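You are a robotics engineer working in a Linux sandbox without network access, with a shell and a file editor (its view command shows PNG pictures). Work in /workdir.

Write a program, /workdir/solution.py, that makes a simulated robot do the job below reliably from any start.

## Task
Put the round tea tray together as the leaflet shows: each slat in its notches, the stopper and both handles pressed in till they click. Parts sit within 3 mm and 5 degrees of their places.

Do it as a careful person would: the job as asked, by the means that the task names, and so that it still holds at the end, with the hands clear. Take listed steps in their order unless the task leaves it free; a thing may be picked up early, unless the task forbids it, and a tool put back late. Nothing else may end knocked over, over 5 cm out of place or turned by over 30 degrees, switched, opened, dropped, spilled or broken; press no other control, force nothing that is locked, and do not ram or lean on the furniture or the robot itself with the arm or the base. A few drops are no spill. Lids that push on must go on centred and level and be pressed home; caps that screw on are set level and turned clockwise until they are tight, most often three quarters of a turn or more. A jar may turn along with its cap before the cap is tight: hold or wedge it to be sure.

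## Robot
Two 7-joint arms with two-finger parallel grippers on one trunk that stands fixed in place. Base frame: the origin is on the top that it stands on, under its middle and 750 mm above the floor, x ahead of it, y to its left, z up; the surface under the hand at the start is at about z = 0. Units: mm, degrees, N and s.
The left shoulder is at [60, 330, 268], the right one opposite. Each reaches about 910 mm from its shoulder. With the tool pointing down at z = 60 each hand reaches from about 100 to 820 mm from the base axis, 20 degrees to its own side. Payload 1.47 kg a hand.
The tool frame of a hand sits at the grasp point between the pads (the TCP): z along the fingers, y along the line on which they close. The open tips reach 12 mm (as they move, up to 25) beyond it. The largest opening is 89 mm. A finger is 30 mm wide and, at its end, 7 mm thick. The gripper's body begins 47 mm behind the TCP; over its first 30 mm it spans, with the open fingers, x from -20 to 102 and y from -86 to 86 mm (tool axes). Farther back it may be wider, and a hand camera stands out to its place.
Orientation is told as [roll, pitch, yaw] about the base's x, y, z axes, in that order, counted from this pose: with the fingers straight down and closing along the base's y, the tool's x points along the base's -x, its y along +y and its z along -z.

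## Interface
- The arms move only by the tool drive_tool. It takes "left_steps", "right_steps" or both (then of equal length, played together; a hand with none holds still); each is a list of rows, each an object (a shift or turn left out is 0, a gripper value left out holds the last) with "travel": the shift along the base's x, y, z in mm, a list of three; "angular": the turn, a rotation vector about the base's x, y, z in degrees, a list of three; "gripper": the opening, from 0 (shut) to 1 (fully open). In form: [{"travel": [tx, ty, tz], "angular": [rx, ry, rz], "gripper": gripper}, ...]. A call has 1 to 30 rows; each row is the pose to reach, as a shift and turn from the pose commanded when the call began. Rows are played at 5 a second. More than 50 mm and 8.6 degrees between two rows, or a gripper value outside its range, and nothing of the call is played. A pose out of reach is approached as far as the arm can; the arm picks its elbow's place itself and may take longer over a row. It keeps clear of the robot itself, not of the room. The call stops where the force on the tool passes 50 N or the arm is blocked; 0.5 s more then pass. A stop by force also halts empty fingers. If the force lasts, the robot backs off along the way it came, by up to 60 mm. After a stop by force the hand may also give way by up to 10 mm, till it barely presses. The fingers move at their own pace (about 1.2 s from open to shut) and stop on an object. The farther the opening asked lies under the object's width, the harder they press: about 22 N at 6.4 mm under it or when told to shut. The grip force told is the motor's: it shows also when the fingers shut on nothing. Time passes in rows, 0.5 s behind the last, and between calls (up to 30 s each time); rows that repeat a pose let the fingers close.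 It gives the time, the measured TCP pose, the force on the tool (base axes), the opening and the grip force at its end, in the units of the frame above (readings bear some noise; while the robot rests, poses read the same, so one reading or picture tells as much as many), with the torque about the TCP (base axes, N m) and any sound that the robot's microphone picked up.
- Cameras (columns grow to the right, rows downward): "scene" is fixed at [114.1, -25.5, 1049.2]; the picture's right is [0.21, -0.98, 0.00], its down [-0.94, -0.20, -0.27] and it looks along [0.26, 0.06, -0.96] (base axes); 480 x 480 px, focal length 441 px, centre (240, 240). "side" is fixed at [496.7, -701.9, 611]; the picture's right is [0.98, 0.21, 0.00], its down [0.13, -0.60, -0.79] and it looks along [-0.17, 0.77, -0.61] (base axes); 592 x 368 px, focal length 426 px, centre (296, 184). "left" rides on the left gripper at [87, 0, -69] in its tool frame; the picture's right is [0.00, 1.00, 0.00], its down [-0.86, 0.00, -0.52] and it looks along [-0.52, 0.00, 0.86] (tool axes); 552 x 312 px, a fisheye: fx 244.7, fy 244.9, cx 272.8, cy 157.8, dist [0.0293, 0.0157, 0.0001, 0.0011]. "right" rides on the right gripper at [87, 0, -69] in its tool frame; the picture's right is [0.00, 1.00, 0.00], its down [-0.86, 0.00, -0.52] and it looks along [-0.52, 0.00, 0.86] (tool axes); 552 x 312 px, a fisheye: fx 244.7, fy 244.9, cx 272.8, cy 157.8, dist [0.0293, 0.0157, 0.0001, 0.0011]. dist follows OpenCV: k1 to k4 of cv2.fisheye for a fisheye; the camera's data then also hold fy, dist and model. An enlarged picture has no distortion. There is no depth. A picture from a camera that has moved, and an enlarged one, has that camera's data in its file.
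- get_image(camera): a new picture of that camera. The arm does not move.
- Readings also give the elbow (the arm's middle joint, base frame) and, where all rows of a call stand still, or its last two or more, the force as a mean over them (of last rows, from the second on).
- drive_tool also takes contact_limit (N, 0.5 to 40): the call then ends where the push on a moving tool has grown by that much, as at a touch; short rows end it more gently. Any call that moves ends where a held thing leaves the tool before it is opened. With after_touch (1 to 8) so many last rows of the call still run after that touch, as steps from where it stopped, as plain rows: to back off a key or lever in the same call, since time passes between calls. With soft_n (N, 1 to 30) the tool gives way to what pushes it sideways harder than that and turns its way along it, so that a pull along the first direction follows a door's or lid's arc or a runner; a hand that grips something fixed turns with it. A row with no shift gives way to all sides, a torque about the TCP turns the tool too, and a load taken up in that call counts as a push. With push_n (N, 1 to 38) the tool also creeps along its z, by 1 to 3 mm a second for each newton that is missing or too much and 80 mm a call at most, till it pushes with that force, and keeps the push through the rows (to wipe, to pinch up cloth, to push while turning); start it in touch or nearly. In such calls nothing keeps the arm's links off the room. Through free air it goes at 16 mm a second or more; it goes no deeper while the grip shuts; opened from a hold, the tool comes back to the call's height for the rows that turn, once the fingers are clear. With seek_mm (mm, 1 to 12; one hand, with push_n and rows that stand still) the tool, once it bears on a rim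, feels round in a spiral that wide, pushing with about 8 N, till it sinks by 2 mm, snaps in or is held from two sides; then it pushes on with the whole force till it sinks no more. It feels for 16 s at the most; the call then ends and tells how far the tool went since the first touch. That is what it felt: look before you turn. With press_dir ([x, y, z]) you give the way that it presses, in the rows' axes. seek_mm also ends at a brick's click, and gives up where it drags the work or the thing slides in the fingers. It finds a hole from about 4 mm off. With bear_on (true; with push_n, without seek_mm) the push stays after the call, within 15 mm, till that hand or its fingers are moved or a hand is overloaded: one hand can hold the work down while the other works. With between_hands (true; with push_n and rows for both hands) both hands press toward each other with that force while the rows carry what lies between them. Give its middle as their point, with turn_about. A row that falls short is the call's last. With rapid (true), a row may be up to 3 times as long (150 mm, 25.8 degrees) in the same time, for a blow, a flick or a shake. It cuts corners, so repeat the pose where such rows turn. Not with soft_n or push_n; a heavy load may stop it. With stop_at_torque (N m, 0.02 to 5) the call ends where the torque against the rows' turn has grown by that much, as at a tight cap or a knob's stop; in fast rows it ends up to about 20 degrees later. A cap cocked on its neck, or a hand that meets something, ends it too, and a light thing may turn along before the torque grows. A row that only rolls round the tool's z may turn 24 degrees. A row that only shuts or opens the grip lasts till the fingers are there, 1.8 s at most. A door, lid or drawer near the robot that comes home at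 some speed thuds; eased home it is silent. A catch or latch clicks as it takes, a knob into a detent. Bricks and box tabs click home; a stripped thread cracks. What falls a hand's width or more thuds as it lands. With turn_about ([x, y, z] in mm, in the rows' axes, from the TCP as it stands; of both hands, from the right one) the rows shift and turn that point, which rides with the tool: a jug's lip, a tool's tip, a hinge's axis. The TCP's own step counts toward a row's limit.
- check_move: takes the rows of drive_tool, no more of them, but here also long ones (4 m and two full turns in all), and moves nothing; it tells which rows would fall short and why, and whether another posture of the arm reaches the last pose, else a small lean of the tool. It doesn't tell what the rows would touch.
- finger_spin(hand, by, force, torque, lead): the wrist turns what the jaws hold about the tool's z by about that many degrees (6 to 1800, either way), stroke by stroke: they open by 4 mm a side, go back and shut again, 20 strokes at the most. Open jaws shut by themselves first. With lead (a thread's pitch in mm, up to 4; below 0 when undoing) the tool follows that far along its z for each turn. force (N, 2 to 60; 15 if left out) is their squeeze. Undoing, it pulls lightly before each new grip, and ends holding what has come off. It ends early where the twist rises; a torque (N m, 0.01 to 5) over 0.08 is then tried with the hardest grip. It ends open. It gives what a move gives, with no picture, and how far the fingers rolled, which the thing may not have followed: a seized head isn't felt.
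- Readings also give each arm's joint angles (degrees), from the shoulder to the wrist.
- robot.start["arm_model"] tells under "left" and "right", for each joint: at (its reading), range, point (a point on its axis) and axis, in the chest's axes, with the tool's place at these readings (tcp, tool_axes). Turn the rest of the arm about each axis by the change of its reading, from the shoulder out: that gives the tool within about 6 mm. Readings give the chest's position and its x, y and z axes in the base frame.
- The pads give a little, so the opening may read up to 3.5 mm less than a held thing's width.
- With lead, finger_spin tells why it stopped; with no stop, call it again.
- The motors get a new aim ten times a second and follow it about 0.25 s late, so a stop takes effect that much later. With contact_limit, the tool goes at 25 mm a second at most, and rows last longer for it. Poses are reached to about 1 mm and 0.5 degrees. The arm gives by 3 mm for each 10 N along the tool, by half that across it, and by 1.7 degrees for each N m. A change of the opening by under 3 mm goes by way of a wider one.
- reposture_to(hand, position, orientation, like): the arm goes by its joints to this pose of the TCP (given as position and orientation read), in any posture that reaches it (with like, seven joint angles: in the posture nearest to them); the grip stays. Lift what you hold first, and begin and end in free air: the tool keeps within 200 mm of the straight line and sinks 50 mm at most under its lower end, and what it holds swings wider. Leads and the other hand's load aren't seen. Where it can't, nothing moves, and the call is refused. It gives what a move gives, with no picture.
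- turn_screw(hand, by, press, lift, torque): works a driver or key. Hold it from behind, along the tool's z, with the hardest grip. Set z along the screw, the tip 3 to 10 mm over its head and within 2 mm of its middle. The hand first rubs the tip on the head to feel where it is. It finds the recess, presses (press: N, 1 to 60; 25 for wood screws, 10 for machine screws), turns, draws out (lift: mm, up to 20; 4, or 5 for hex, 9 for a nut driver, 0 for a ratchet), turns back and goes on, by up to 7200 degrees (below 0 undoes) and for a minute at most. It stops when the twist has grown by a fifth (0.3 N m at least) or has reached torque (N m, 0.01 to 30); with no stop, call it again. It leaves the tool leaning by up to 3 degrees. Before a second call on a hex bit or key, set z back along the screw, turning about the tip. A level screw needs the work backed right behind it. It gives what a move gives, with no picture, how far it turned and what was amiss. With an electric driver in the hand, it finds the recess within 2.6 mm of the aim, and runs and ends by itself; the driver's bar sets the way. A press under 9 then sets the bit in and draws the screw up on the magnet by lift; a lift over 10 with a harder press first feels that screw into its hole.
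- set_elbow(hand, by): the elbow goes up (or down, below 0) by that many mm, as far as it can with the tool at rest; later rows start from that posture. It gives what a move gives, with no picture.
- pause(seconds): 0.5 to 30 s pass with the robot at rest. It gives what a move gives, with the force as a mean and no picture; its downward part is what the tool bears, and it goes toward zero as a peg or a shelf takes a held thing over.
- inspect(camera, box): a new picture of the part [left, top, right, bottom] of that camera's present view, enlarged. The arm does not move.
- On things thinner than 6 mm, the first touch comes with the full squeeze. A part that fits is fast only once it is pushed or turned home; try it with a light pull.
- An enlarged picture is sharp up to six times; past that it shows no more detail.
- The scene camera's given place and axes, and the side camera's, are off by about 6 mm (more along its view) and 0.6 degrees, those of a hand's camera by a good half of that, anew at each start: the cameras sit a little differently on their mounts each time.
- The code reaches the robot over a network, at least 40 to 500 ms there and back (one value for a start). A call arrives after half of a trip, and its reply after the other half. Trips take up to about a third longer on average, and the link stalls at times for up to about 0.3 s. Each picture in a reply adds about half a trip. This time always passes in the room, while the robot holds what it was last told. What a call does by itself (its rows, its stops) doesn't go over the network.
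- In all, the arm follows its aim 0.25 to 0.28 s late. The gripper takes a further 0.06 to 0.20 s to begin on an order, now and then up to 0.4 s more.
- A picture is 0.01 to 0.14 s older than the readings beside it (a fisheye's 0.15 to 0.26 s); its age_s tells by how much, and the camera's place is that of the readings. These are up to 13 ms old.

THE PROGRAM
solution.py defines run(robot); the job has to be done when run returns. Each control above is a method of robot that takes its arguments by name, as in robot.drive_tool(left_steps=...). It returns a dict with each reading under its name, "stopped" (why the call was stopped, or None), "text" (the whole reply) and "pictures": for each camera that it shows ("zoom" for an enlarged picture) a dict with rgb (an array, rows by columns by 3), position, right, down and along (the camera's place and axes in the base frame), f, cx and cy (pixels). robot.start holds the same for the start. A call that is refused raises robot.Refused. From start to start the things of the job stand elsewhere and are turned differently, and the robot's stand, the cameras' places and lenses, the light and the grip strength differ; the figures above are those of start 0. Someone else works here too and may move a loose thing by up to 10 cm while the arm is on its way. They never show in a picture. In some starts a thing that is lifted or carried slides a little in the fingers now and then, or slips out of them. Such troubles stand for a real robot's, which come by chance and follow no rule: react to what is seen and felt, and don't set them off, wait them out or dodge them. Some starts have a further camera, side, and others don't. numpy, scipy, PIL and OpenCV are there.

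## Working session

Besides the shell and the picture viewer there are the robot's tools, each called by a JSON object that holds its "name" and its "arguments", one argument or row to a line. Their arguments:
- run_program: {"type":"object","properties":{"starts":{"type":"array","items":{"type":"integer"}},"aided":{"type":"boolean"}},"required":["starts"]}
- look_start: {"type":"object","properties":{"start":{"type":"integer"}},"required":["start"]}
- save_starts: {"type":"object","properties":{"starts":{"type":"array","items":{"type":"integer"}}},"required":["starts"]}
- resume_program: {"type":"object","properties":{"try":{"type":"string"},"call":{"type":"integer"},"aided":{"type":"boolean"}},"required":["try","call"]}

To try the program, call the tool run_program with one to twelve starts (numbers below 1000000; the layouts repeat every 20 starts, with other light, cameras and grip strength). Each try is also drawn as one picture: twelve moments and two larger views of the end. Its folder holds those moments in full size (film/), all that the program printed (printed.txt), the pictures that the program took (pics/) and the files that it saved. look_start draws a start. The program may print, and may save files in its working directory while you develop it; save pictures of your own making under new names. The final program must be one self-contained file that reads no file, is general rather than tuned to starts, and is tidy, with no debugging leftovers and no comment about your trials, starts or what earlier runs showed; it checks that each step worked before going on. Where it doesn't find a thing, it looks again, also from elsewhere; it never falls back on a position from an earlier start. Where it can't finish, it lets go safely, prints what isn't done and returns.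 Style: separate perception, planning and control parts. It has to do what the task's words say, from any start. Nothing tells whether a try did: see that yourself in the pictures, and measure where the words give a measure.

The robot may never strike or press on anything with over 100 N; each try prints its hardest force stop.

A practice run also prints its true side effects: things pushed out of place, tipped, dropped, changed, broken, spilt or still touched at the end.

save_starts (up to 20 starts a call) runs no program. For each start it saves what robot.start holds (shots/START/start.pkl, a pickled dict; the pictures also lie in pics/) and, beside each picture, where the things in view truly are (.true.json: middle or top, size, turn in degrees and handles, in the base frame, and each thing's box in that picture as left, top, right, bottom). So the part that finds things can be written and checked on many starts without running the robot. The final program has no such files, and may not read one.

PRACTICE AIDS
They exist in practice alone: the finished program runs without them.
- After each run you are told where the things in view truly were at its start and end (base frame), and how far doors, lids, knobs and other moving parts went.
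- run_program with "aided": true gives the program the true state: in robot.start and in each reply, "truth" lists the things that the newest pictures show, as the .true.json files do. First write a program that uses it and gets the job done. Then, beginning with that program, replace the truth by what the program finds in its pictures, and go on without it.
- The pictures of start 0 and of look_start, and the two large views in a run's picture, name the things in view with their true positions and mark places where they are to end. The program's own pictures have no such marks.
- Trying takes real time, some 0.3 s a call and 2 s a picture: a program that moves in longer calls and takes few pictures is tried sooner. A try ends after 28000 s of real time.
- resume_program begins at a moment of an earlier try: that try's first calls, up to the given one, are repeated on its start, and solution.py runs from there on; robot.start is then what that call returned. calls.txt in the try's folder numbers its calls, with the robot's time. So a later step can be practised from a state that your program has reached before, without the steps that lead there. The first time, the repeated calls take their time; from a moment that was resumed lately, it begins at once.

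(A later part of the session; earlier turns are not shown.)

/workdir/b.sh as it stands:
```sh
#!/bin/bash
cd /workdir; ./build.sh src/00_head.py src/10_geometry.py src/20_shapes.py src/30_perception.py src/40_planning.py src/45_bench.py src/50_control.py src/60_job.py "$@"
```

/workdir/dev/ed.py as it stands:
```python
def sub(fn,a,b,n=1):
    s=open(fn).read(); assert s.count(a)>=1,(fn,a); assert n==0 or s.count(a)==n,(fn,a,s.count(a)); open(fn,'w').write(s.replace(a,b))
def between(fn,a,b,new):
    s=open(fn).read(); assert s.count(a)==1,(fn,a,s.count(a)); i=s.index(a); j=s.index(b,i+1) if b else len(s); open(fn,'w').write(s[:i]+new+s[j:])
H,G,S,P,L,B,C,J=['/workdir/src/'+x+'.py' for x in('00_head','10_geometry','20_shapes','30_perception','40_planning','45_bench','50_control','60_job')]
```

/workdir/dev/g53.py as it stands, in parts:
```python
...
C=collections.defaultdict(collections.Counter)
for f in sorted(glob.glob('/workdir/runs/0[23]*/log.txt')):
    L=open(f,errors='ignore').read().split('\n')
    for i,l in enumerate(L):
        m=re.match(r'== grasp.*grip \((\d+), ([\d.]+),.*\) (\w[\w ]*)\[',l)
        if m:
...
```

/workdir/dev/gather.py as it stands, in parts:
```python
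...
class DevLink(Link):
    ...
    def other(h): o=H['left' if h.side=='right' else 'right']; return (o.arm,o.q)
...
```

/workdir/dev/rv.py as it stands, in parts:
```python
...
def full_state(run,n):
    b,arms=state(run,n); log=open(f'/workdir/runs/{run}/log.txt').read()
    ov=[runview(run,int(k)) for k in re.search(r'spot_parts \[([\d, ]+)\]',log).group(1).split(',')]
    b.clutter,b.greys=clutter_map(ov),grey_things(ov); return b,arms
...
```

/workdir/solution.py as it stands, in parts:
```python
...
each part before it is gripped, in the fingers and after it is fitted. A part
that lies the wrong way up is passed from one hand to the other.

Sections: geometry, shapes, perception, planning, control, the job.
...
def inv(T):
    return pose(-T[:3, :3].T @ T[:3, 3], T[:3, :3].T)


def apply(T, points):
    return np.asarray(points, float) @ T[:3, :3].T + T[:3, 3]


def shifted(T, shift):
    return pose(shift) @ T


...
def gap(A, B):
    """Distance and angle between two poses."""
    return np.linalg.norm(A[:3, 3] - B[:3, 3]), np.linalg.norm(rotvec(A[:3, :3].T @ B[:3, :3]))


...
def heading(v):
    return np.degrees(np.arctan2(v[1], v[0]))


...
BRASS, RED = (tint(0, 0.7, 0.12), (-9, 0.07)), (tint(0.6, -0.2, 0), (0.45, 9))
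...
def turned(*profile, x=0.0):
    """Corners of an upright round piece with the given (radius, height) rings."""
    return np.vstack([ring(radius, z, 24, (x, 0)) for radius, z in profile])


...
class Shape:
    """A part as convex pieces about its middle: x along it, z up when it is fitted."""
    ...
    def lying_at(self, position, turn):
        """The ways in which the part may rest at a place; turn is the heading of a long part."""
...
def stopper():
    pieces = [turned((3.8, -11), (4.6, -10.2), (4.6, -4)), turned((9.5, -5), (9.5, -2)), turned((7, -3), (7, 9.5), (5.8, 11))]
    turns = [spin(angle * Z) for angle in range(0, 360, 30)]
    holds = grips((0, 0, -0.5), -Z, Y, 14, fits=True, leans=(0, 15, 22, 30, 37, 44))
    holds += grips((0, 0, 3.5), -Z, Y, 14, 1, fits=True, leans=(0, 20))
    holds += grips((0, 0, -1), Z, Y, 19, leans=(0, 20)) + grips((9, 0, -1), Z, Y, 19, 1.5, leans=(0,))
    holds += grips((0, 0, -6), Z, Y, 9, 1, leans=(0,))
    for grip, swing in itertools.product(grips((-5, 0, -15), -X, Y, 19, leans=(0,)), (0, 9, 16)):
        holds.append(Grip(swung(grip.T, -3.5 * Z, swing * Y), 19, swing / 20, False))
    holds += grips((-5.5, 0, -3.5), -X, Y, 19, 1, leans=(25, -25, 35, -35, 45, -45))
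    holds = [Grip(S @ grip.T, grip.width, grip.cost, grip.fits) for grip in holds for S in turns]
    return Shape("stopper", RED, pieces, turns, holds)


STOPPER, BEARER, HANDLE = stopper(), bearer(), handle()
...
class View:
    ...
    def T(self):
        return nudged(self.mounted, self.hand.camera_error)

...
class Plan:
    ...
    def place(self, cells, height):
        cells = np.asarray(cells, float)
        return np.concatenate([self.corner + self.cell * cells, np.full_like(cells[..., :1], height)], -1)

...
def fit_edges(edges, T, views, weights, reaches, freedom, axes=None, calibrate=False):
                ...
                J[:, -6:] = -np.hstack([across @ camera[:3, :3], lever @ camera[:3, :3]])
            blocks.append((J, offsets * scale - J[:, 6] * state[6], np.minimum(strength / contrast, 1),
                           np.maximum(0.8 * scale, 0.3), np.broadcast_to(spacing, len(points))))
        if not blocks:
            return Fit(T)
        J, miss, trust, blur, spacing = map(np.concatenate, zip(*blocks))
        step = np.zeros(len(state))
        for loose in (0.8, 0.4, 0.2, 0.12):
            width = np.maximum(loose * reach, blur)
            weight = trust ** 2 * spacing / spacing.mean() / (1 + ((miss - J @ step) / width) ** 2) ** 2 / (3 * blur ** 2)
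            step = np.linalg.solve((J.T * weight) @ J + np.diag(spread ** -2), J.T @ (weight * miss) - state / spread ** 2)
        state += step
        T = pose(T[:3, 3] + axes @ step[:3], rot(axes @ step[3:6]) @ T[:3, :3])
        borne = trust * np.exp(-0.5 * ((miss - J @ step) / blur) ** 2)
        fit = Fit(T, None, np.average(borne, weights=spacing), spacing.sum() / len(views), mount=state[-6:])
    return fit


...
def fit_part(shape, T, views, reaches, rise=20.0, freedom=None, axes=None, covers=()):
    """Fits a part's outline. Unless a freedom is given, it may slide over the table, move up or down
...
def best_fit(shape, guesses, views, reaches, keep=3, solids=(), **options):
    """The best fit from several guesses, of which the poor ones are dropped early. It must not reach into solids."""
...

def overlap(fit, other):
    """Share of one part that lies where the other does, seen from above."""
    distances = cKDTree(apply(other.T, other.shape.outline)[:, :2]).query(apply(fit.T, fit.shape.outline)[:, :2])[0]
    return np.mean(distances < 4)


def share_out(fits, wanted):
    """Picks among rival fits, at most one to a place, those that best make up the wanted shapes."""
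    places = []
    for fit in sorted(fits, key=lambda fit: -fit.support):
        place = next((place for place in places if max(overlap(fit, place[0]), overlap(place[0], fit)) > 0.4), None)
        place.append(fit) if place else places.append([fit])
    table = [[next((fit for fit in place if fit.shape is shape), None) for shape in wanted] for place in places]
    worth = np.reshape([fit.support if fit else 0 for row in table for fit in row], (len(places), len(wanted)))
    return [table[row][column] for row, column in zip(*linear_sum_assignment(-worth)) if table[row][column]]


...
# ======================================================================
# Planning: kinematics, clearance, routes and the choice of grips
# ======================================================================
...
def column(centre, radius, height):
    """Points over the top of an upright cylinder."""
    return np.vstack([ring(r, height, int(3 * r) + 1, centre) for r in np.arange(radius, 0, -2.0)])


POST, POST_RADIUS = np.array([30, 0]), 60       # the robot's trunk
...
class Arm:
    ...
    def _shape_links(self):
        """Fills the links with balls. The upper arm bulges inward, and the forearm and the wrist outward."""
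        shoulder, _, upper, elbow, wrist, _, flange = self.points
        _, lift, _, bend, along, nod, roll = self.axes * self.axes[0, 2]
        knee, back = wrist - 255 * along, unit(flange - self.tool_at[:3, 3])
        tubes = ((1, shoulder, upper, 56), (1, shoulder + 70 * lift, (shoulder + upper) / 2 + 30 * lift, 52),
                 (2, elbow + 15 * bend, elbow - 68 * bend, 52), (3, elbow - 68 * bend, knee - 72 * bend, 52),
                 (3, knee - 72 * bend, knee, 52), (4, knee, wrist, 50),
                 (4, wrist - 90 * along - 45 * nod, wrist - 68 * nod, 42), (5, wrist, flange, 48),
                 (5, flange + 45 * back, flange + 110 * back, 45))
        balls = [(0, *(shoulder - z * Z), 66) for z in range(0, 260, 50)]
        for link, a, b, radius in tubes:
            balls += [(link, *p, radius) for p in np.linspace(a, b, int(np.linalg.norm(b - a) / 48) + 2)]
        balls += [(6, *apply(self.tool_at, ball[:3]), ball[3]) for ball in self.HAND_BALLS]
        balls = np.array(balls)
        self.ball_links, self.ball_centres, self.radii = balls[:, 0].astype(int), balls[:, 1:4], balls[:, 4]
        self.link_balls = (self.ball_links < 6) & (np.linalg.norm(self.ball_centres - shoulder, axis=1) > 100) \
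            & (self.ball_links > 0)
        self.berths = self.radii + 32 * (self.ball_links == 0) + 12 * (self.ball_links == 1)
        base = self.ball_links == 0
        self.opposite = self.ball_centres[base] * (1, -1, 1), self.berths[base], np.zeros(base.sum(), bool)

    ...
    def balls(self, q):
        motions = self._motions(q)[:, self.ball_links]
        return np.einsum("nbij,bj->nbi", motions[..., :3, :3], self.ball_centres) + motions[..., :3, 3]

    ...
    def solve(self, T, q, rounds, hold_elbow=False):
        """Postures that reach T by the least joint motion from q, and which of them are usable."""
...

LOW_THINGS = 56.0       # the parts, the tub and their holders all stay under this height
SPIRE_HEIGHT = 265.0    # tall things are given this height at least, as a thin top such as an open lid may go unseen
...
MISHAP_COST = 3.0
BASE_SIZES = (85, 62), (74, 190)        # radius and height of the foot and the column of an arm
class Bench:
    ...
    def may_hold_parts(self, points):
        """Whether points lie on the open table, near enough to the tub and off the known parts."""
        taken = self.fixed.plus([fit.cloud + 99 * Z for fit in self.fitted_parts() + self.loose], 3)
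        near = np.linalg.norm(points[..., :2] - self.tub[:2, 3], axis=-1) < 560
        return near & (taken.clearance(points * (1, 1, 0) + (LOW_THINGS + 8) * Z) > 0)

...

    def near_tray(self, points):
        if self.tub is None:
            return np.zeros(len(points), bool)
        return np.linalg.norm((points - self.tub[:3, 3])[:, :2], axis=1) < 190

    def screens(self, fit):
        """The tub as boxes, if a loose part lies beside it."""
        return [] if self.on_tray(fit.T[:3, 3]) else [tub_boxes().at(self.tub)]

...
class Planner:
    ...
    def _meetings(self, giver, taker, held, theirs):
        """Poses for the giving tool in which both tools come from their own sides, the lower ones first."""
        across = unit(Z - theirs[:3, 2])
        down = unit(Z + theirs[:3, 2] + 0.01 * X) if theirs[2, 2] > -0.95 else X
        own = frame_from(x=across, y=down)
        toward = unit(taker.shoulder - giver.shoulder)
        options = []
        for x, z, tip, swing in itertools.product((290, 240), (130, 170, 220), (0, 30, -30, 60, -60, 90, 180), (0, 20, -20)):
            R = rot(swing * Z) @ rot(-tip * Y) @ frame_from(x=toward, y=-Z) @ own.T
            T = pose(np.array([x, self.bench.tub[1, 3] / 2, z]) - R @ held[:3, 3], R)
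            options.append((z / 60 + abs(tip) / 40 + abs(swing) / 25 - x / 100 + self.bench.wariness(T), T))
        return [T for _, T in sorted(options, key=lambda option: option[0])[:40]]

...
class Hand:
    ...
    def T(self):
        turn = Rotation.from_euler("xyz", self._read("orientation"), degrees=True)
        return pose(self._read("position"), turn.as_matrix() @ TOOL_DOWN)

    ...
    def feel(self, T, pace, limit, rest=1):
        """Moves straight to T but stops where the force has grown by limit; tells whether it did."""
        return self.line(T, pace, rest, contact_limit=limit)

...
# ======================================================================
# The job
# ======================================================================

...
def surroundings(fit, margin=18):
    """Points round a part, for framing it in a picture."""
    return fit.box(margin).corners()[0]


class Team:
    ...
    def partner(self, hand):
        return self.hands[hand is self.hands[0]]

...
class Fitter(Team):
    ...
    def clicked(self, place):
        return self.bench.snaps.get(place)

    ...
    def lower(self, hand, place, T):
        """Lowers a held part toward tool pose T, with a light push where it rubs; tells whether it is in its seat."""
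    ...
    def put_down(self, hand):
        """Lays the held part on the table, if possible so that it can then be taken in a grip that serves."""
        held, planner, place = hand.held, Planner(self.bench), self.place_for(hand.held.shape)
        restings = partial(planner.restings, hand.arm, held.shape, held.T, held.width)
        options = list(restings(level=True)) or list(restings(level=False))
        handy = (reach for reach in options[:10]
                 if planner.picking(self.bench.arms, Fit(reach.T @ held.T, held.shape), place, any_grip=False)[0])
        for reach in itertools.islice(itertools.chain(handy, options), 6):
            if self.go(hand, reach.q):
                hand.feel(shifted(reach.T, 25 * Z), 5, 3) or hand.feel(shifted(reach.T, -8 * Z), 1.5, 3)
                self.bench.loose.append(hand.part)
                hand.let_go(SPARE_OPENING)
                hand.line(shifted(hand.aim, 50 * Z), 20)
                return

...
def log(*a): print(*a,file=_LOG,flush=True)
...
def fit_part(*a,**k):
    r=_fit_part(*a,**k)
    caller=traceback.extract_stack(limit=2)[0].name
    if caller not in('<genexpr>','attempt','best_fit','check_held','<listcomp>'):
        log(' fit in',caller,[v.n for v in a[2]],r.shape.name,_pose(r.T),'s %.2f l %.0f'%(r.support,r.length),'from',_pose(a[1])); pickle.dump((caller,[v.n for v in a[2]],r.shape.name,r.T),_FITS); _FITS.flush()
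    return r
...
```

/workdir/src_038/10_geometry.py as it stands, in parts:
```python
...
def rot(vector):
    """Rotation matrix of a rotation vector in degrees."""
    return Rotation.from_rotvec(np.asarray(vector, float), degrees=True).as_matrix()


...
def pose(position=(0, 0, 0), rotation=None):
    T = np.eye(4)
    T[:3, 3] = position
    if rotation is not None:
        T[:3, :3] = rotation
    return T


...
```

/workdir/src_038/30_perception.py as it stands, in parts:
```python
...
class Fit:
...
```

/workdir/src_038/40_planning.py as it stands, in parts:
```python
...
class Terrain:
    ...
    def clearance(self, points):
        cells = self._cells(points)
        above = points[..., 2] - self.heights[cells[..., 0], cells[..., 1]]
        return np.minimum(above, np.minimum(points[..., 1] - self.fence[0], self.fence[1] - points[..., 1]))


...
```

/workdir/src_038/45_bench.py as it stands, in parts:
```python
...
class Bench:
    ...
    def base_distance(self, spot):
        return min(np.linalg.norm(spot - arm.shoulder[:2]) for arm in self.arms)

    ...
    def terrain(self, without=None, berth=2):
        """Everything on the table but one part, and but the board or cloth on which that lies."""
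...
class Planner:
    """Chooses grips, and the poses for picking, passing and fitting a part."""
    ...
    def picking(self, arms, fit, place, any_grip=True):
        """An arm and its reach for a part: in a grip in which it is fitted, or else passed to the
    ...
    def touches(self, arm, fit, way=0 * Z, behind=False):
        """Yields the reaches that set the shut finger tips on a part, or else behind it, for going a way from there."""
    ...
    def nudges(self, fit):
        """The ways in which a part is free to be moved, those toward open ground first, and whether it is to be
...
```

View /tmp/b.png

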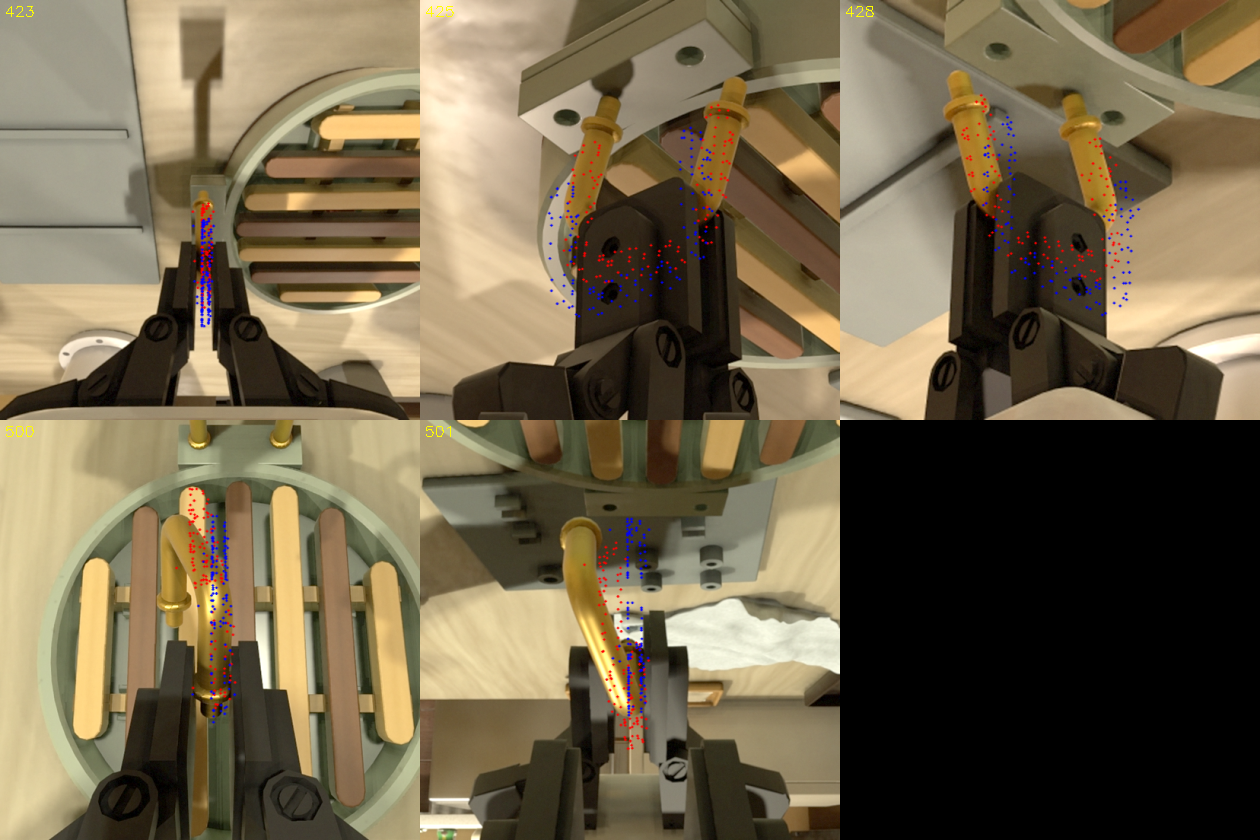

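```bash
cd /workdir; ./b.sh; cat build.sh; cat > dev/lint.py <<'E'
import ast,re,collections
s=open('/workdir/solution.py').read(); t=ast.parse(s)
uses=collections.Counter()
for n in ast.walk(t):
    if isinstance(n,ast.Name) and isinstance(n.ctx,ast.Load): uses[n.id]+=1
    if isinstance(n,ast.Attribute) and isinstance(n.ctx,ast.Load): uses[n.attr]+=1
for n in ast.walk(t):
    if isinstance(n,(ast.FunctionDef,ast.ClassDef)) and not uses[n.name] and not n.name.startswith('__'): print('unused def',n.name)
    if isinstance(n,ast.alias) and not uses[(n.asname or n.name)]: print('unused import',n.name)
    if isinstance(n,ast.Name) and isinstance(n.ctx,ast.Store) and not uses[n.id] and n.id!='_': print('unused name',n.id,n.lineno)
    if isinstance(n,ast.Attribute) and isinstance(n.ctx,ast.Store) and not uses[n.attr]: print('unused attr',n.attr,n.lineno)
    if isinstance(n,ast.FunctionDef):
        loads={m.id for m in ast.walk(n) if isinstance(m,ast.Name) and isinstance(m.ctx,ast.Load)}
        for a in n.args.args:
            if a.arg not in loads and a.arg not in('self','_'): print('unused arg',n.name,a.arg)
        for m in ast.walk(n):
            if isinstance(m,ast.Name) and isinstance(m.ctx,ast.Store) and m.id not in loads and m.id!='_': print('unused local',n.name,m.id)
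import builtins
defined={n.name for n in ast.walk(t) if isinstance(n,(ast.FunctionDef,ast.ClassDef))}|{n.id for n in ast.walk(t) if isinstance(n,ast.Name) and isinstance(n.ctx,ast.Store)}|{a.arg for a in ast.walk(t) if isinstance(a,ast.arg)}|{(n.asname or n.name) for n in ast.walk(t) if isinstance(n,ast.alias)}|{n.name for n in ast.walk(t) if isinstance(n,ast.ExceptHandler)}|set(dir(builtins))
print('undefined',{n.id for n in ast.walk(t) if isinstance(n,ast.Name)}-defined)
print('long',sum(len(l)>120 for l in s.split('\n')),'lines',s.count('\n'))
E
python dev/lint.py; awk 'length>120{print FILENAME":"FNR": "$0}' src/*.py | sed 's#src/##'; cat src/10_geometry.py
```

```text
2572 solution.py
#!/bin/bash
# usage: build.sh files... -> solution.py
cd /workdir; python - "$@" <<'P'
import sys
open('solution.py','w').write('\n\n'.join(open(f).read().rstrip('\n')+'\n' for f in sys.argv[1:]))
P
python -m py_compile solution.py && wc -l solution.py
unused def run
unused local _shape_links roll
undefined set()
long 23 lines 2572
20_shapes.py:106:                 "handle": [(yaw, roll) for yaw in range(0, 360, 30) for roll in (0, 90, 180) if roll == 90 or yaw < 180],
20_shapes.py:156:         pieces += [turned((r, z0), (r, z1), x=21 * s) for r, z0, z1 in ((4, -12, 7.5), (5.5, -14.5, -11.5), (3, -21.5, -14))]
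20_shapes.py:174:     pieces = [turned((3.8, -11), (4.6, -10.2), (4.6, -4)), turned((9.5, -5), (9.5, -2)), turned((7, -3), (7, 9.5), (5.8, 11))]
30_perception.py:179: OUTLINE_MOVES = np.float32(list(itertools.product(*[np.linspace(-0.85, 0.85, 13)] * 2, *[np.linspace(-0.4, 0.4, 5)] * 2)))
30_perception.py:260:             weight = trust ** 2 * spacing / spacing.mean() / (1 + ((miss - J @ step) / width) ** 2) ** 2 / (3 * blur ** 2)
30_perception.py:261:             step = np.linalg.solve((J.T * weight) @ J + np.diag(spread ** -2), J.T @ (weight * miss) - state / spread ** 2)
30_perception.py:442:     return best_fit(shape, [T, shifted(T, 5 * Z)], views, (4, 3, 2, 1.5, 1.5), freedom=freedom, axes=T[:3, :3], covers=covers)
30_perception.py:464:         yield shape.lying_at(position, heading(best[:, 0])) if shape.long else [shifted(poses[k], position) for k in order[:8]]
30_perception.py:466:         match[(local < (shape.size[0] / 2, 12)).all(2) if shape.long else np.linalg.norm(plan.points - position, axis=2) < 20] = 0
40_planning.py:160:         return (np.linalg.norm(self.balls(q)[0, moving, None] - centres, axis=2) - self.radii[moving, None] - radii).min()
45_bench.py:15:         self.stands = [column(POST, POST_RADIUS, 900)] + [column(arm.shoulder[:2], *size) for arm in arms for size in BASE_SIZES]
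45_bench.py:135:         left, right = np.mean(slats, 0) if slats else [T[0, 3] for other, T in self.fitted.items() if other.shape is BEARER]
45_bench.py:162:         return MISHAP_COST * sum(distance < 12 and angle < 20 for distance, angle in (gap(T, other) for other in self.mishaps))
45_bench.py:265:         for x, z, tip, swing in itertools.product((290, 240), (130, 170, 220), (0, 30, -30, 60, -60, 90, 180), (0, 20, -20)):
45_bench.py:418:                 crowding += np.mean(np.maximum(185 - np.linalg.norm((laid - self.bench.tub[:3, 3])[:, :2], axis=1), 0)) / 20
60_job.py:13: SEAT_SIZE, SEAT_ANGLE = (6.0, 4.2, 3.6), 4.2    # how far off a long part may seem in its seat: mm along its axes, degrees
60_job.py:273:         """Sets the shut finger tips of a hand on a part or behind it; returns the hand, or None if neither gets there."""
60_job.py:279:                 hand.feel(shifted(reach.T, 15 * Z), 8, 3) or hand.feel(shifted(reach.T, (0 if behind else -5) * Z), 1.2, 3)
60_job.py:318:         check = fit_part(fit.shape, fit.T, [view], (7, 4, 2.5, 2, 2), freedom=(20, 20, 0.5, 0.5, 0.5, 15), covers=covers)
60_job.py:381:                 views = self.views(self.partner(hand), surroundings(hand.part, 14), 210, 3, views, apart=35, alone=False)
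60_job.py:464:         """Brings a held part into its seat. Where it catches, it is tried again to the side to which the edge pushes."""
60_job.py:480:         """Presses straight down, harder each time, till a snap fit has clicked. If that pops open, it is eased first."""
60_job.py:635:         """Slides the slat that lies farthest off its place back there, if that is over limit mm; tells whether it did."""
# ======================================================================
# Geometry: poses are 4 x 4 matrices, lengths mm, angles degrees
# ======================================================================

X, Y, Z = np.eye(3)
TOOL_DOWN = np.diag([-1.0, 1.0, -1.0])


def unit(v):
    v = np.asarray(v, float)
    return v / np.maximum(np.linalg.norm(v, axis=-1, keepdims=True), 1e-9)


def rot(vector):
    """Rotation matrix of a rotation vector in degrees."""
    return Rotation.from_rotvec(np.asarray(vector, float), degrees=True).as_matrix()


def rotvec(matrix):
    return Rotation.from_matrix(matrix).as_rotvec(degrees=True)


def pose(position=(0, 0, 0), rotation=None):
    T = np.eye(4)
    T[:3, 3] = position
    if rotation is not None:
        T[:3, :3] = rotation
    return T


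def spin(vector):
    return pose(rotation=rot(vector))


def inv(T):
    return pose(-T[:3, :3].T @ T[:3, 3], T[:3, :3].T)


def apply(T, points):
    return np.asarray(points, float) @ T[:3, :3].T + T[:3, 3]


def shifted(T, shift):
    return pose(shift) @ T


def nudged(T, step):
    """T moved in its own frame by three shifts and a rotation vector."""
    return T @ pose(step[:3], rot(step[3:]))


def swung(T, point, turn):
    """T turned about a point."""
    return pose(point) @ spin(turn) @ pose(-point) @ T


def blend(A, B, share):
    """The pose that share of the straight way from A to B."""
    turn = rotvec(B[:3, :3] @ A[:3, :3].T)
    return pose(A[:3, 3] + share * (B[:3, 3] - A[:3, 3]), rot(share * turn) @ A[:3, :3])


def gap(A, B):
    """Distance and angle between two poses."""
    return np.linalg.norm(A[:3, 3] - B[:3, 3]), np.linalg.norm(rotvec(A[:3, :3].T @ B[:3, :3]))


def angle_between(a, b):
    return np.degrees(np.arccos(np.clip(unit(a) @ unit(b), -1, 1)))


def heading(v):
    return np.degrees(np.arctan2(v[1], v[0]))


def roll_pitch_yaw(R):
    yaw = heading(R[:, 0])
    R = rot(-yaw * Z) @ R
    return [float(angle) for angle in (heading((R[1, 1], -R[1, 2])), heading((R[0, 0], -R[2, 0])), yaw)]


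def frame_from(x=None, y=None, z=None):
    """Rotation with two given axes; z, or else x, is kept exactly."""
    if z is not None:
        z = unit(z)
        y = unit(np.cross(z, x if x is not None else np.cross(y, z)))
        return np.column_stack([np.cross(y, z), y, z])
    x = unit(x)
    z = unit(np.cross(x, y))
    return np.column_stack([x, np.cross(z, x), z])


def tool_rotation(yaw, pitch=0.0):
    """Fingers down, turned by yaw; a positive pitch points the hand camera more steeply down."""
    return rot(yaw * Z) @ rot(pitch * Y) @ TOOL_DOWN


def ring(radius, z, count, centre=(0, 0)):
    t = np.linspace(0, 2 * np.pi, count, endpoint=False)
    return np.column_stack([centre[0] + radius * np.cos(t), centre[1] + radius * np.sin(t), np.full(count, float(z))])


class Boxes:
    """Boxes along the axes of one frame, each given as (x0, x1, y0, y1, z0, z1)."""

    def __init__(self, limits, T=None):
        self.limits = np.asarray(limits, float).reshape(-1, 3, 2)
        self.low, self.high = self.limits.min(2), self.limits.max(2)
        self.T = np.eye(4) if T is None else T

    def at(self, T):
        return Boxes(self.limits, T)

    def distance(self, points):
        """Signed distance of each point from the nearest box."""
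        p = apply(inv(self.T), points)[:, None]
        out = np.maximum(self.low - p, p - self.high)
        return (np.linalg.norm(np.maximum(out, 0), axis=2) + np.minimum(out.max(2), 0)).min(1)

    def hides(self, points, eye, margin=0.0):
        """Which points a box covers as seen from eye."""
        back = inv(self.T)
        origin = apply(back, eye)
        ray = (apply(back, points) - origin)[:, None] + 1e-9
        a, b = (self.low - margin - origin) / ray, (self.high + margin - origin) / ray
        enter, leave = np.minimum(a, b).max(2), np.maximum(a, b).min(2)
        return ((enter < leave) & (enter < 1) & (enter > 0)).any(1)

    def corners(self):
        pick = np.array(list(itertools.product((0, 1), repeat=3)), bool)
        return apply(self.T, np.where(pick[None], self.high[:, None], self.low[:, None]))

    def surface(self, step):
        """Points on the boxes' faces."""
        clouds = []
        for low, high in zip(self.low, self.high):
            lines = [np.linspace(a, b, int(np.ceil((b - a) / step)) + 1) for a, b in zip(low, high)]
            p = np.stack(np.meshgrid(*lines, indexing="ij"), -1).reshape(-1, 3)
            clouds.append(p[((p == low) | (p == high)).any(1)])
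        return apply(self.T, np.vstack(clouds))
```

```bash
cd /workdir/dev; cat > e42.py <<'E'
from ed import *
sub(S,'''                "handle": [(yaw, roll) for yaw in range(0, 360, 30) for roll in (0, 90, 180) if roll == 90 or yaw < 180],
''','''                "handle": [(yaw, roll) for yaw in range(0, 360, 30) for roll in (0, 90, 180)
                           if roll == 90 or yaw < 180],
''')
sub(S,'''        pieces += [turned((r, z0), (r, z1), x=21 * s) for r, z0, z1 in ((4, -12, 7.5), (5.5, -14.5, -11.5), (3, -21.5, -14))]
''','''        leg, collar, pin = (4, -12, 7.5), (5.5, -14.5, -11.5), (3, -21.5, -14)
        pieces += [turned((r, z0), (r, z1), x=21 * s) for r, z0, z1 in (leg, collar, pin)]
''')
sub(S,'''    pieces = [turned((3.8, -11), (4.6, -10.2), (4.6, -4)), turned((9.5, -5), (9.5, -2)), turned((7, -3), (7, 9.5), (5.8, 11))]
''','''    plug, flange = turned((3.8, -11), (4.6, -10.2), (4.6, -4)), turned((9.5, -5), (9.5, -2))
    knob = turned((7, -3), (7, 9.5), (5.8, 11))
''')
sub(S,'Shape("stopper", RED, pieces, turns, holds)','Shape("stopper", RED, [plug, flange, knob], turns, holds)')
sub(P,'''OUTLINE_MOVES = np.float32(list(itertools.product(*[np.linspace(-0.85, 0.85, 13)] * 2, *[np.linspace(-0.4, 0.4, 5)] * 2)))
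''','''OUTLINE_MOVES = np.float32(list(itertools.product(*[np.linspace(-0.85, 0.85, 13)] * 2,
                                                  *[np.linspace(-0.4, 0.4, 5)] * 2)))
''')
sub(P,'''            width = np.maximum(loose * reach, blur)
            weight = trust ** 2 * spacing / spacing.mean() / (1 + ((miss - J @ step) / width) ** 2) ** 2 / (3 * blur ** 2)
            step = np.linalg.solve((J.T * weight) @ J + np.diag(spread ** -2), J.T @ (weight * miss) - state / spread ** 2)
''','''            outlying = (1 + ((miss - J @ step) / np.maximum(loose * reach, blur)) ** 2) ** 2
            weight = trust ** 2 * spacing / spacing.mean() / outlying / (3 * blur ** 2)
            step = np.linalg.solve((J.T * weight) @ J + np.diag(spread ** -2),
                                   J.T @ (weight * miss) - state / spread ** 2)
''')
sub(P,'''    return best_fit(shape, [T, shifted(T, 5 * Z)], views, (4, 3, 2, 1.5, 1.5), freedom=freedom, axes=T[:3, :3], covers=covers)
''','''    return best_fit(shape, [T, shifted(T, 5 * Z)], views, (4, 3, 2, 1.5, 1.5),
                    freedom=freedom, axes=T[:3, :3], covers=covers)
''')
between(P,'        yield shape.lying_at(position, heading(best','\n\ndef overlap','''        if shape.long:
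            yield shape.lying_at(position, heading(best[:, 0]))
            match[(np.abs(apply(inv(best), plan.points)[..., :2]) < (shape.size[0] / 2, 12)).all(2)] = 0
        else:
            yield [shifted(poses[k], position) for k in order[:8]]
            match[np.linalg.norm(plan.points - position, axis=2) < 20] = 0
''')
sub(P,'''        place.append(fit) if place else places.append([fit])
''','''        if place:
            place.append(fit)
        else:
            places.append([fit])
''')
sub(L,'''        return (np.linalg.norm(self.balls(q)[0, moving, None] - centres, axis=2) - self.radii[moving, None] - radii).min()
''','''        distances = np.linalg.norm(self.balls(q)[0, moving, None] - centres, axis=2)
        return (distances - self.radii[moving, None] - radii).min()
''')
sub(L,'_, lift, _, bend, along, nod, roll =','_, lift, _, bend, along, nod, _ =')
sub(L,'# Planning: kinematics, clearance, routes and the choice of grips','# Planning: kinematics, clearance and routes')
sub(B,'LOW_THINGS = 56.0 ','''# ======================================================================
# Planning: what is known of the table, and the choice of grips
# ======================================================================

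LOW_THINGS = 56.0 ''')
sub(B,'''        self.stands = [column(POST, POST_RADIUS, 900)] + [column(arm.shoulder[:2], *size) for arm in arms for size in BASE_SIZES]
''','''        self.stands = [column(POST, POST_RADIUS, 900)]
        self.stands += [column(arm.shoulder[:2], *size) for arm in arms for size in BASE_SIZES]
''')
sub(B,'''        left, right = np.mean(slats, 0) if slats else [T[0, 3] for other, T in self.fitted.items() if other.shape is BEARER]
''','''        bearers = [T[0, 3] for other, T in self.fitted.items() if other.shape is BEARER]
        left, right = np.mean(slats, 0) if slats else bearers
''')
sub(B,'''        return MISHAP_COST * sum(distance < 12 and angle < 20 for distance, angle in (gap(T, other) for other in self.mishaps))
''','''        gaps = (gap(T, other) for other in self.mishaps)
        return MISHAP_COST * sum(distance < 12 and angle < 20 for distance, angle in gaps)
''')
sub(B,'''        options = []
        for x, z, tip, swing in itertools.product((290, 240), (130, 170, 220), (0, 30, -30, 60, -60, 90, 180), (0, 20, -20)):
''','''        options, tips = [], (0, 30, -30, 60, -60, 90, 180)
        for x, z, tip, swing in itertools.product((290, 240), (130, 170, 220), tips, (0, 20, -20)):
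''')
sub(B,'''                crowding += np.mean(np.maximum(185 - np.linalg.norm((laid - self.bench.tub[:3, 3])[:, :2], axis=1), 0)) / 20
''','''                crowding += np.mean(np.maximum(185 - self.bench.tub_distance(laid), 0)) / 20
''')
between(B,'    def near_tray(self','    def screens','''    def tub_distance(self, points):
        return np.linalg.norm(points[..., :2] - self.tub[:2, 3], axis=-1)

    def near_tray(self, points):
        return np.zeros(len(points), bool) if self.tub is None else self.tub_distance(points) < 190

''')
sub(B,'''        near = np.linalg.norm(points[..., :2] - self.tub[:2, 3], axis=-1) < 560
        return near & (taken''','''        return (self.tub_distance(points) < 560) & (taken''')
sub(J,'''SEAT_SIZE, SEAT_ANGLE = (6.0, 4.2, 3.6), 4.2    # how far off a long part may seem in its seat: mm along its axes, degrees
''','''SEAT_SIZE = (6.0, 4.2, 3.6)     # how far off a long part may seem in its seat, along its own axes
SEAT_ANGLE = 4.2
''')
sub(J,'"""Sets the shut finger tips of a hand on a part or behind it; returns the hand, or None if neither gets there."""','"""Sets a hand\'s shut finger tips on a part or behind it; returns the hand, or None if neither gets there."""')
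sub(J,'''                hand.feel(shifted(reach.T, 15 * Z), 8, 3) or hand.feel(shifted(reach.T, (0 if behind else -5) * Z), 1.2, 3)
''','''                if not hand.feel(shifted(reach.T, 15 * Z), 8, 3):
                    hand.feel(shifted(reach.T, (0 if behind else -5) * Z), 1.2, 3)
''')
sub(J,'''                hand.feel(shifted(reach.T, 25 * Z), 5, 3) or hand.feel(shifted(reach.T, -8 * Z), 1.5, 3)
''','''                if not hand.feel(shifted(reach.T, 25 * Z), 5, 3):
                    hand.feel(shifted(reach.T, -8 * Z), 1.5, 3)
''')
sub(J,'''        check = fit_part(fit.shape, fit.T, [view], (7, 4, 2.5, 2, 2), freedom=(20, 20, 0.5, 0.5, 0.5, 15), covers=covers)
''','''        sliding = (20, 20, 0.5, 0.5, 0.5, 15)
        check = fit_part(fit.shape, fit.T, [view], (7, 4, 2.5, 2, 2), freedom=sliding, covers=covers)
''')
sub(J,'''                views = self.views(self.partner(hand), surroundings(hand.part, 14), 210, 3, views, apart=35, alone=False)
''','''                around = surroundings(hand.part, 14)
                views = self.views(self.partner(hand), around, 210, 3, views, apart=35, alone=False)
''')
sub(J,'Where it catches, it is tried again to the side to which the edge pushes."""','Where it catches, it is tried again on the side to which it is pushed."""')
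sub(J,'"""Presses straight down, harder each time, till a snap fit has clicked. If that pops open, it is eased first."""','"""Presses straight down, harder each time, till a snap fit has clicked; eases off first if that has popped."""')
sub(J,'"""Slides the slat that lies farthest off its place back there, if that is over limit mm; tells whether it did."""','"""Slides back the slat that lies farthest off its place, if by over limit mm; tells whether it did."""')
sub(J,'# The job\n','# The job: the steps, each of which is checked, and the ways back from a setback\n')
sub(H,'''that lies the wrong way up is passed from one hand to the other.
''','''that lies the wrong way up is passed from one hand to the other. The stopper
and the handles are pressed till they are heard to click. After a setback the
part is sought and taken anew.
''')
E
python e42.py; cd ..; ./b.sh; python dev/lint.py;  awk 'length>120{print FILENAME":"FNR": "$0}' src/*.py
cat > dev/slips.py <<'E'
import glob,re,collections
C=collections.Counter(); runs=0
for f in sorted(glob.glob('/workdir/runs/0[23]*/log.txt')):
    if 'inject' in open(f.replace('log.txt','solution.py')).read().lower() or re.search(r'start9\d\d',f): continue
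    L=open(f,errors='ignore').read().split('\n'); runs+=1; last=None; shape=None
    for i,l in enumerate(L):
        if l.startswith('== grasp'): shape=re.search(r'\) (\w[\w ]*)\[',l)[1].split()[-1]
        if 'SETBACK' in l and 'Dropped' in l and 'SETBACK' not in L[i-1]:
            pos=[k for k in L[i-6:i] if '->' in k][-1]
            print(f.split('/')[-2],l.split()[1],shape,re.search(r'-> (\[.*?\])',pos)[1],'thud' if any('thud' in k for k in L[i-6:i]) else '')
print(runs)
E
python dev/slips.py
```

```text
2599 solution.py
unused def run
undefined set()
long 0 lines 2599
021_start308 pass_over stopper [276.1, -164.4, 169.7] 
021_start314 grasp handle [211.6, -260.5, 43.8] 
023_start414 grasp handle [216.7, -260.2, 43.0] 
026_start503 line_up slat [187.7, 3.0, 96.9] 
026_start507 grasp slat [186.1, 276.2, 97.0] 
026_start512 grasp handle [360.2, -205.3, 86.6] 
026_start512 grasp handle [176.0, -293.1, 94.2] 
026_start512 grasp handle [184.8, -338.8, 80.2] 
028_start603 line_up slat [267.0, 171.1, 97.0] 
028_start612 pass_over bearer [209.9, -4.8, 198.9] 
028_start612 grasp bearer [270.1, 24.0, 89.2] 
028_start612 grasp slat [265.9, 214.1, 95.8] 
028_start612 grasp slat [240.7, 235.3, 105.8] 
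028_start619 insert stopper [299.8, -0.0, 45.3] thud
034_start727 line_up slat [301.4, 100.9, 96.0] 
034_start727 grasp slat [306.7, 134.2, 67.9] 
034_start728 grasp slat [316.9, 228.5, 85.1] 
035_start745 grasp bearer [170.4, -176.7, 82.6] 
037_start789 grasp handle [391.8, -334.8, 109.7] 
037_start793 grasp bearer [167.9, -171.2, 69.6] 
038_start807 line_up slat [257.0, 100.3, 94.9] 
108
```

```bash
cd /workdir; ./b.sh dev/hooks.py; cp -r src src_039; cd dev; timeout 200 python t6.py | tail -4; cat > mc.py <<'E'
from rv import *
import glob,time
from scipy.spatial import Delaunay
def states(run): return sorted(int(re.search(r'state_(\d+)',f)[1]) for f in glob.glob(f'/workdir/runs/{run}/state_*'))
runs={}
for f in sorted(glob.glob('/workdir/runs/03[4578]_*')): runs[int(f.split('start')[1])%20]=f.split('/')[-1]
print(sorted(runs),flush=True)
B={k:full_state(r,states(r)[0]) for k,r in runs.items()}
pts={0:[],1:[]}
for b,arms in B.values():
    for f in b.loose: pts[f.shape.kind=='slat'].append(f.T[:2,3]-b.tub[:2,3])
pts={k:np.array(v) for k,v in pts.items()}
rng=np.random.default_rng(1); t0=time.time(); out=[]
while time.time()-t0<1300:
    k=rng.choice(list(B)); b,arms=B[k]; place=b.places[rng.choice([0,0,1,1,3,5,8,10,10,10])]; sh=place.shape
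    P=pts[sh.kind=='slat']; p=P[rng.integers(len(P))]+b.tub[:2,3]+rng.normal(0,25,2)
    roll={'slat':[0,90],'bearer':[0,90,180],'handle':[0,95,95,180],'stopper':[0,180,100,40]}[sh.kind]
    r=rng.choice(roll); T=pose((*p,0),rot(rng.uniform(0,360)*Z)@rot(r*X)); T=shifted(T,-apply(T,sh.skin)[:,2].min()*Z); fit=Fit(T,sh,0.8)
    if p[0]<140 or b.terrain(berth=6).clearance(fit.cloud*(1,1,0)+Z).min()<0 or b.base_distance(p)<92: continue
    b.loose.append(fit); Pl=Planner(b,fit); A=sorted(arms,key=lambda a:np.linalg.norm(a.shoulder-T[:3,3])); t=time.time()
    arm,reach=Pl.picking(A,fit,place)
    res='pick' if reach else 'nudge' if any(any(Pl.touches(a,fit,w,bh)) for w,bh in Pl.nudges(fit) for a in A) else 'DEAD'
    b.loose.remove(fit); out.append((k,sh.kind,r,T,res))
    print(res,k,sh.kind,r,p.round(),(p-b.tub[:2,3]).round(),round(heading(T[:,0])),'%.1fs'%(time.time()-t),flush=True)
    pickle.dump(out,open('/tmp/mc.pkl','wb'))
E
OMP_NUM_THREADS=1 nohup python mc.py > /tmp/mc.txt 2>&1 &
sleep 45; head -5 /tmp/mc.txt
```

```text
2669 solution.py
[10, 16]
bearer 16 0.0
handle 16 0.0
longest dark slat 16 0.0
[0, 1, 2, 3, 4, 5, 6, 7, 8, 9, 10, 11, 12, 13, 14, 15, 16, 17, 18, 19]
pick 3 handle 95 [ 452. -277.] [ 200. -277.] -11 0.5s
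pick 6 stopper 180 [ 355. -218.] [  53. -318.] 164 1.1s
pick 15 bearer 90 [ 245. -393.] [ -57. -343.] -4 1.3s
pick 15 handle 95 [ 487. -329.] [ 185. -279.] 6 0.4s
```

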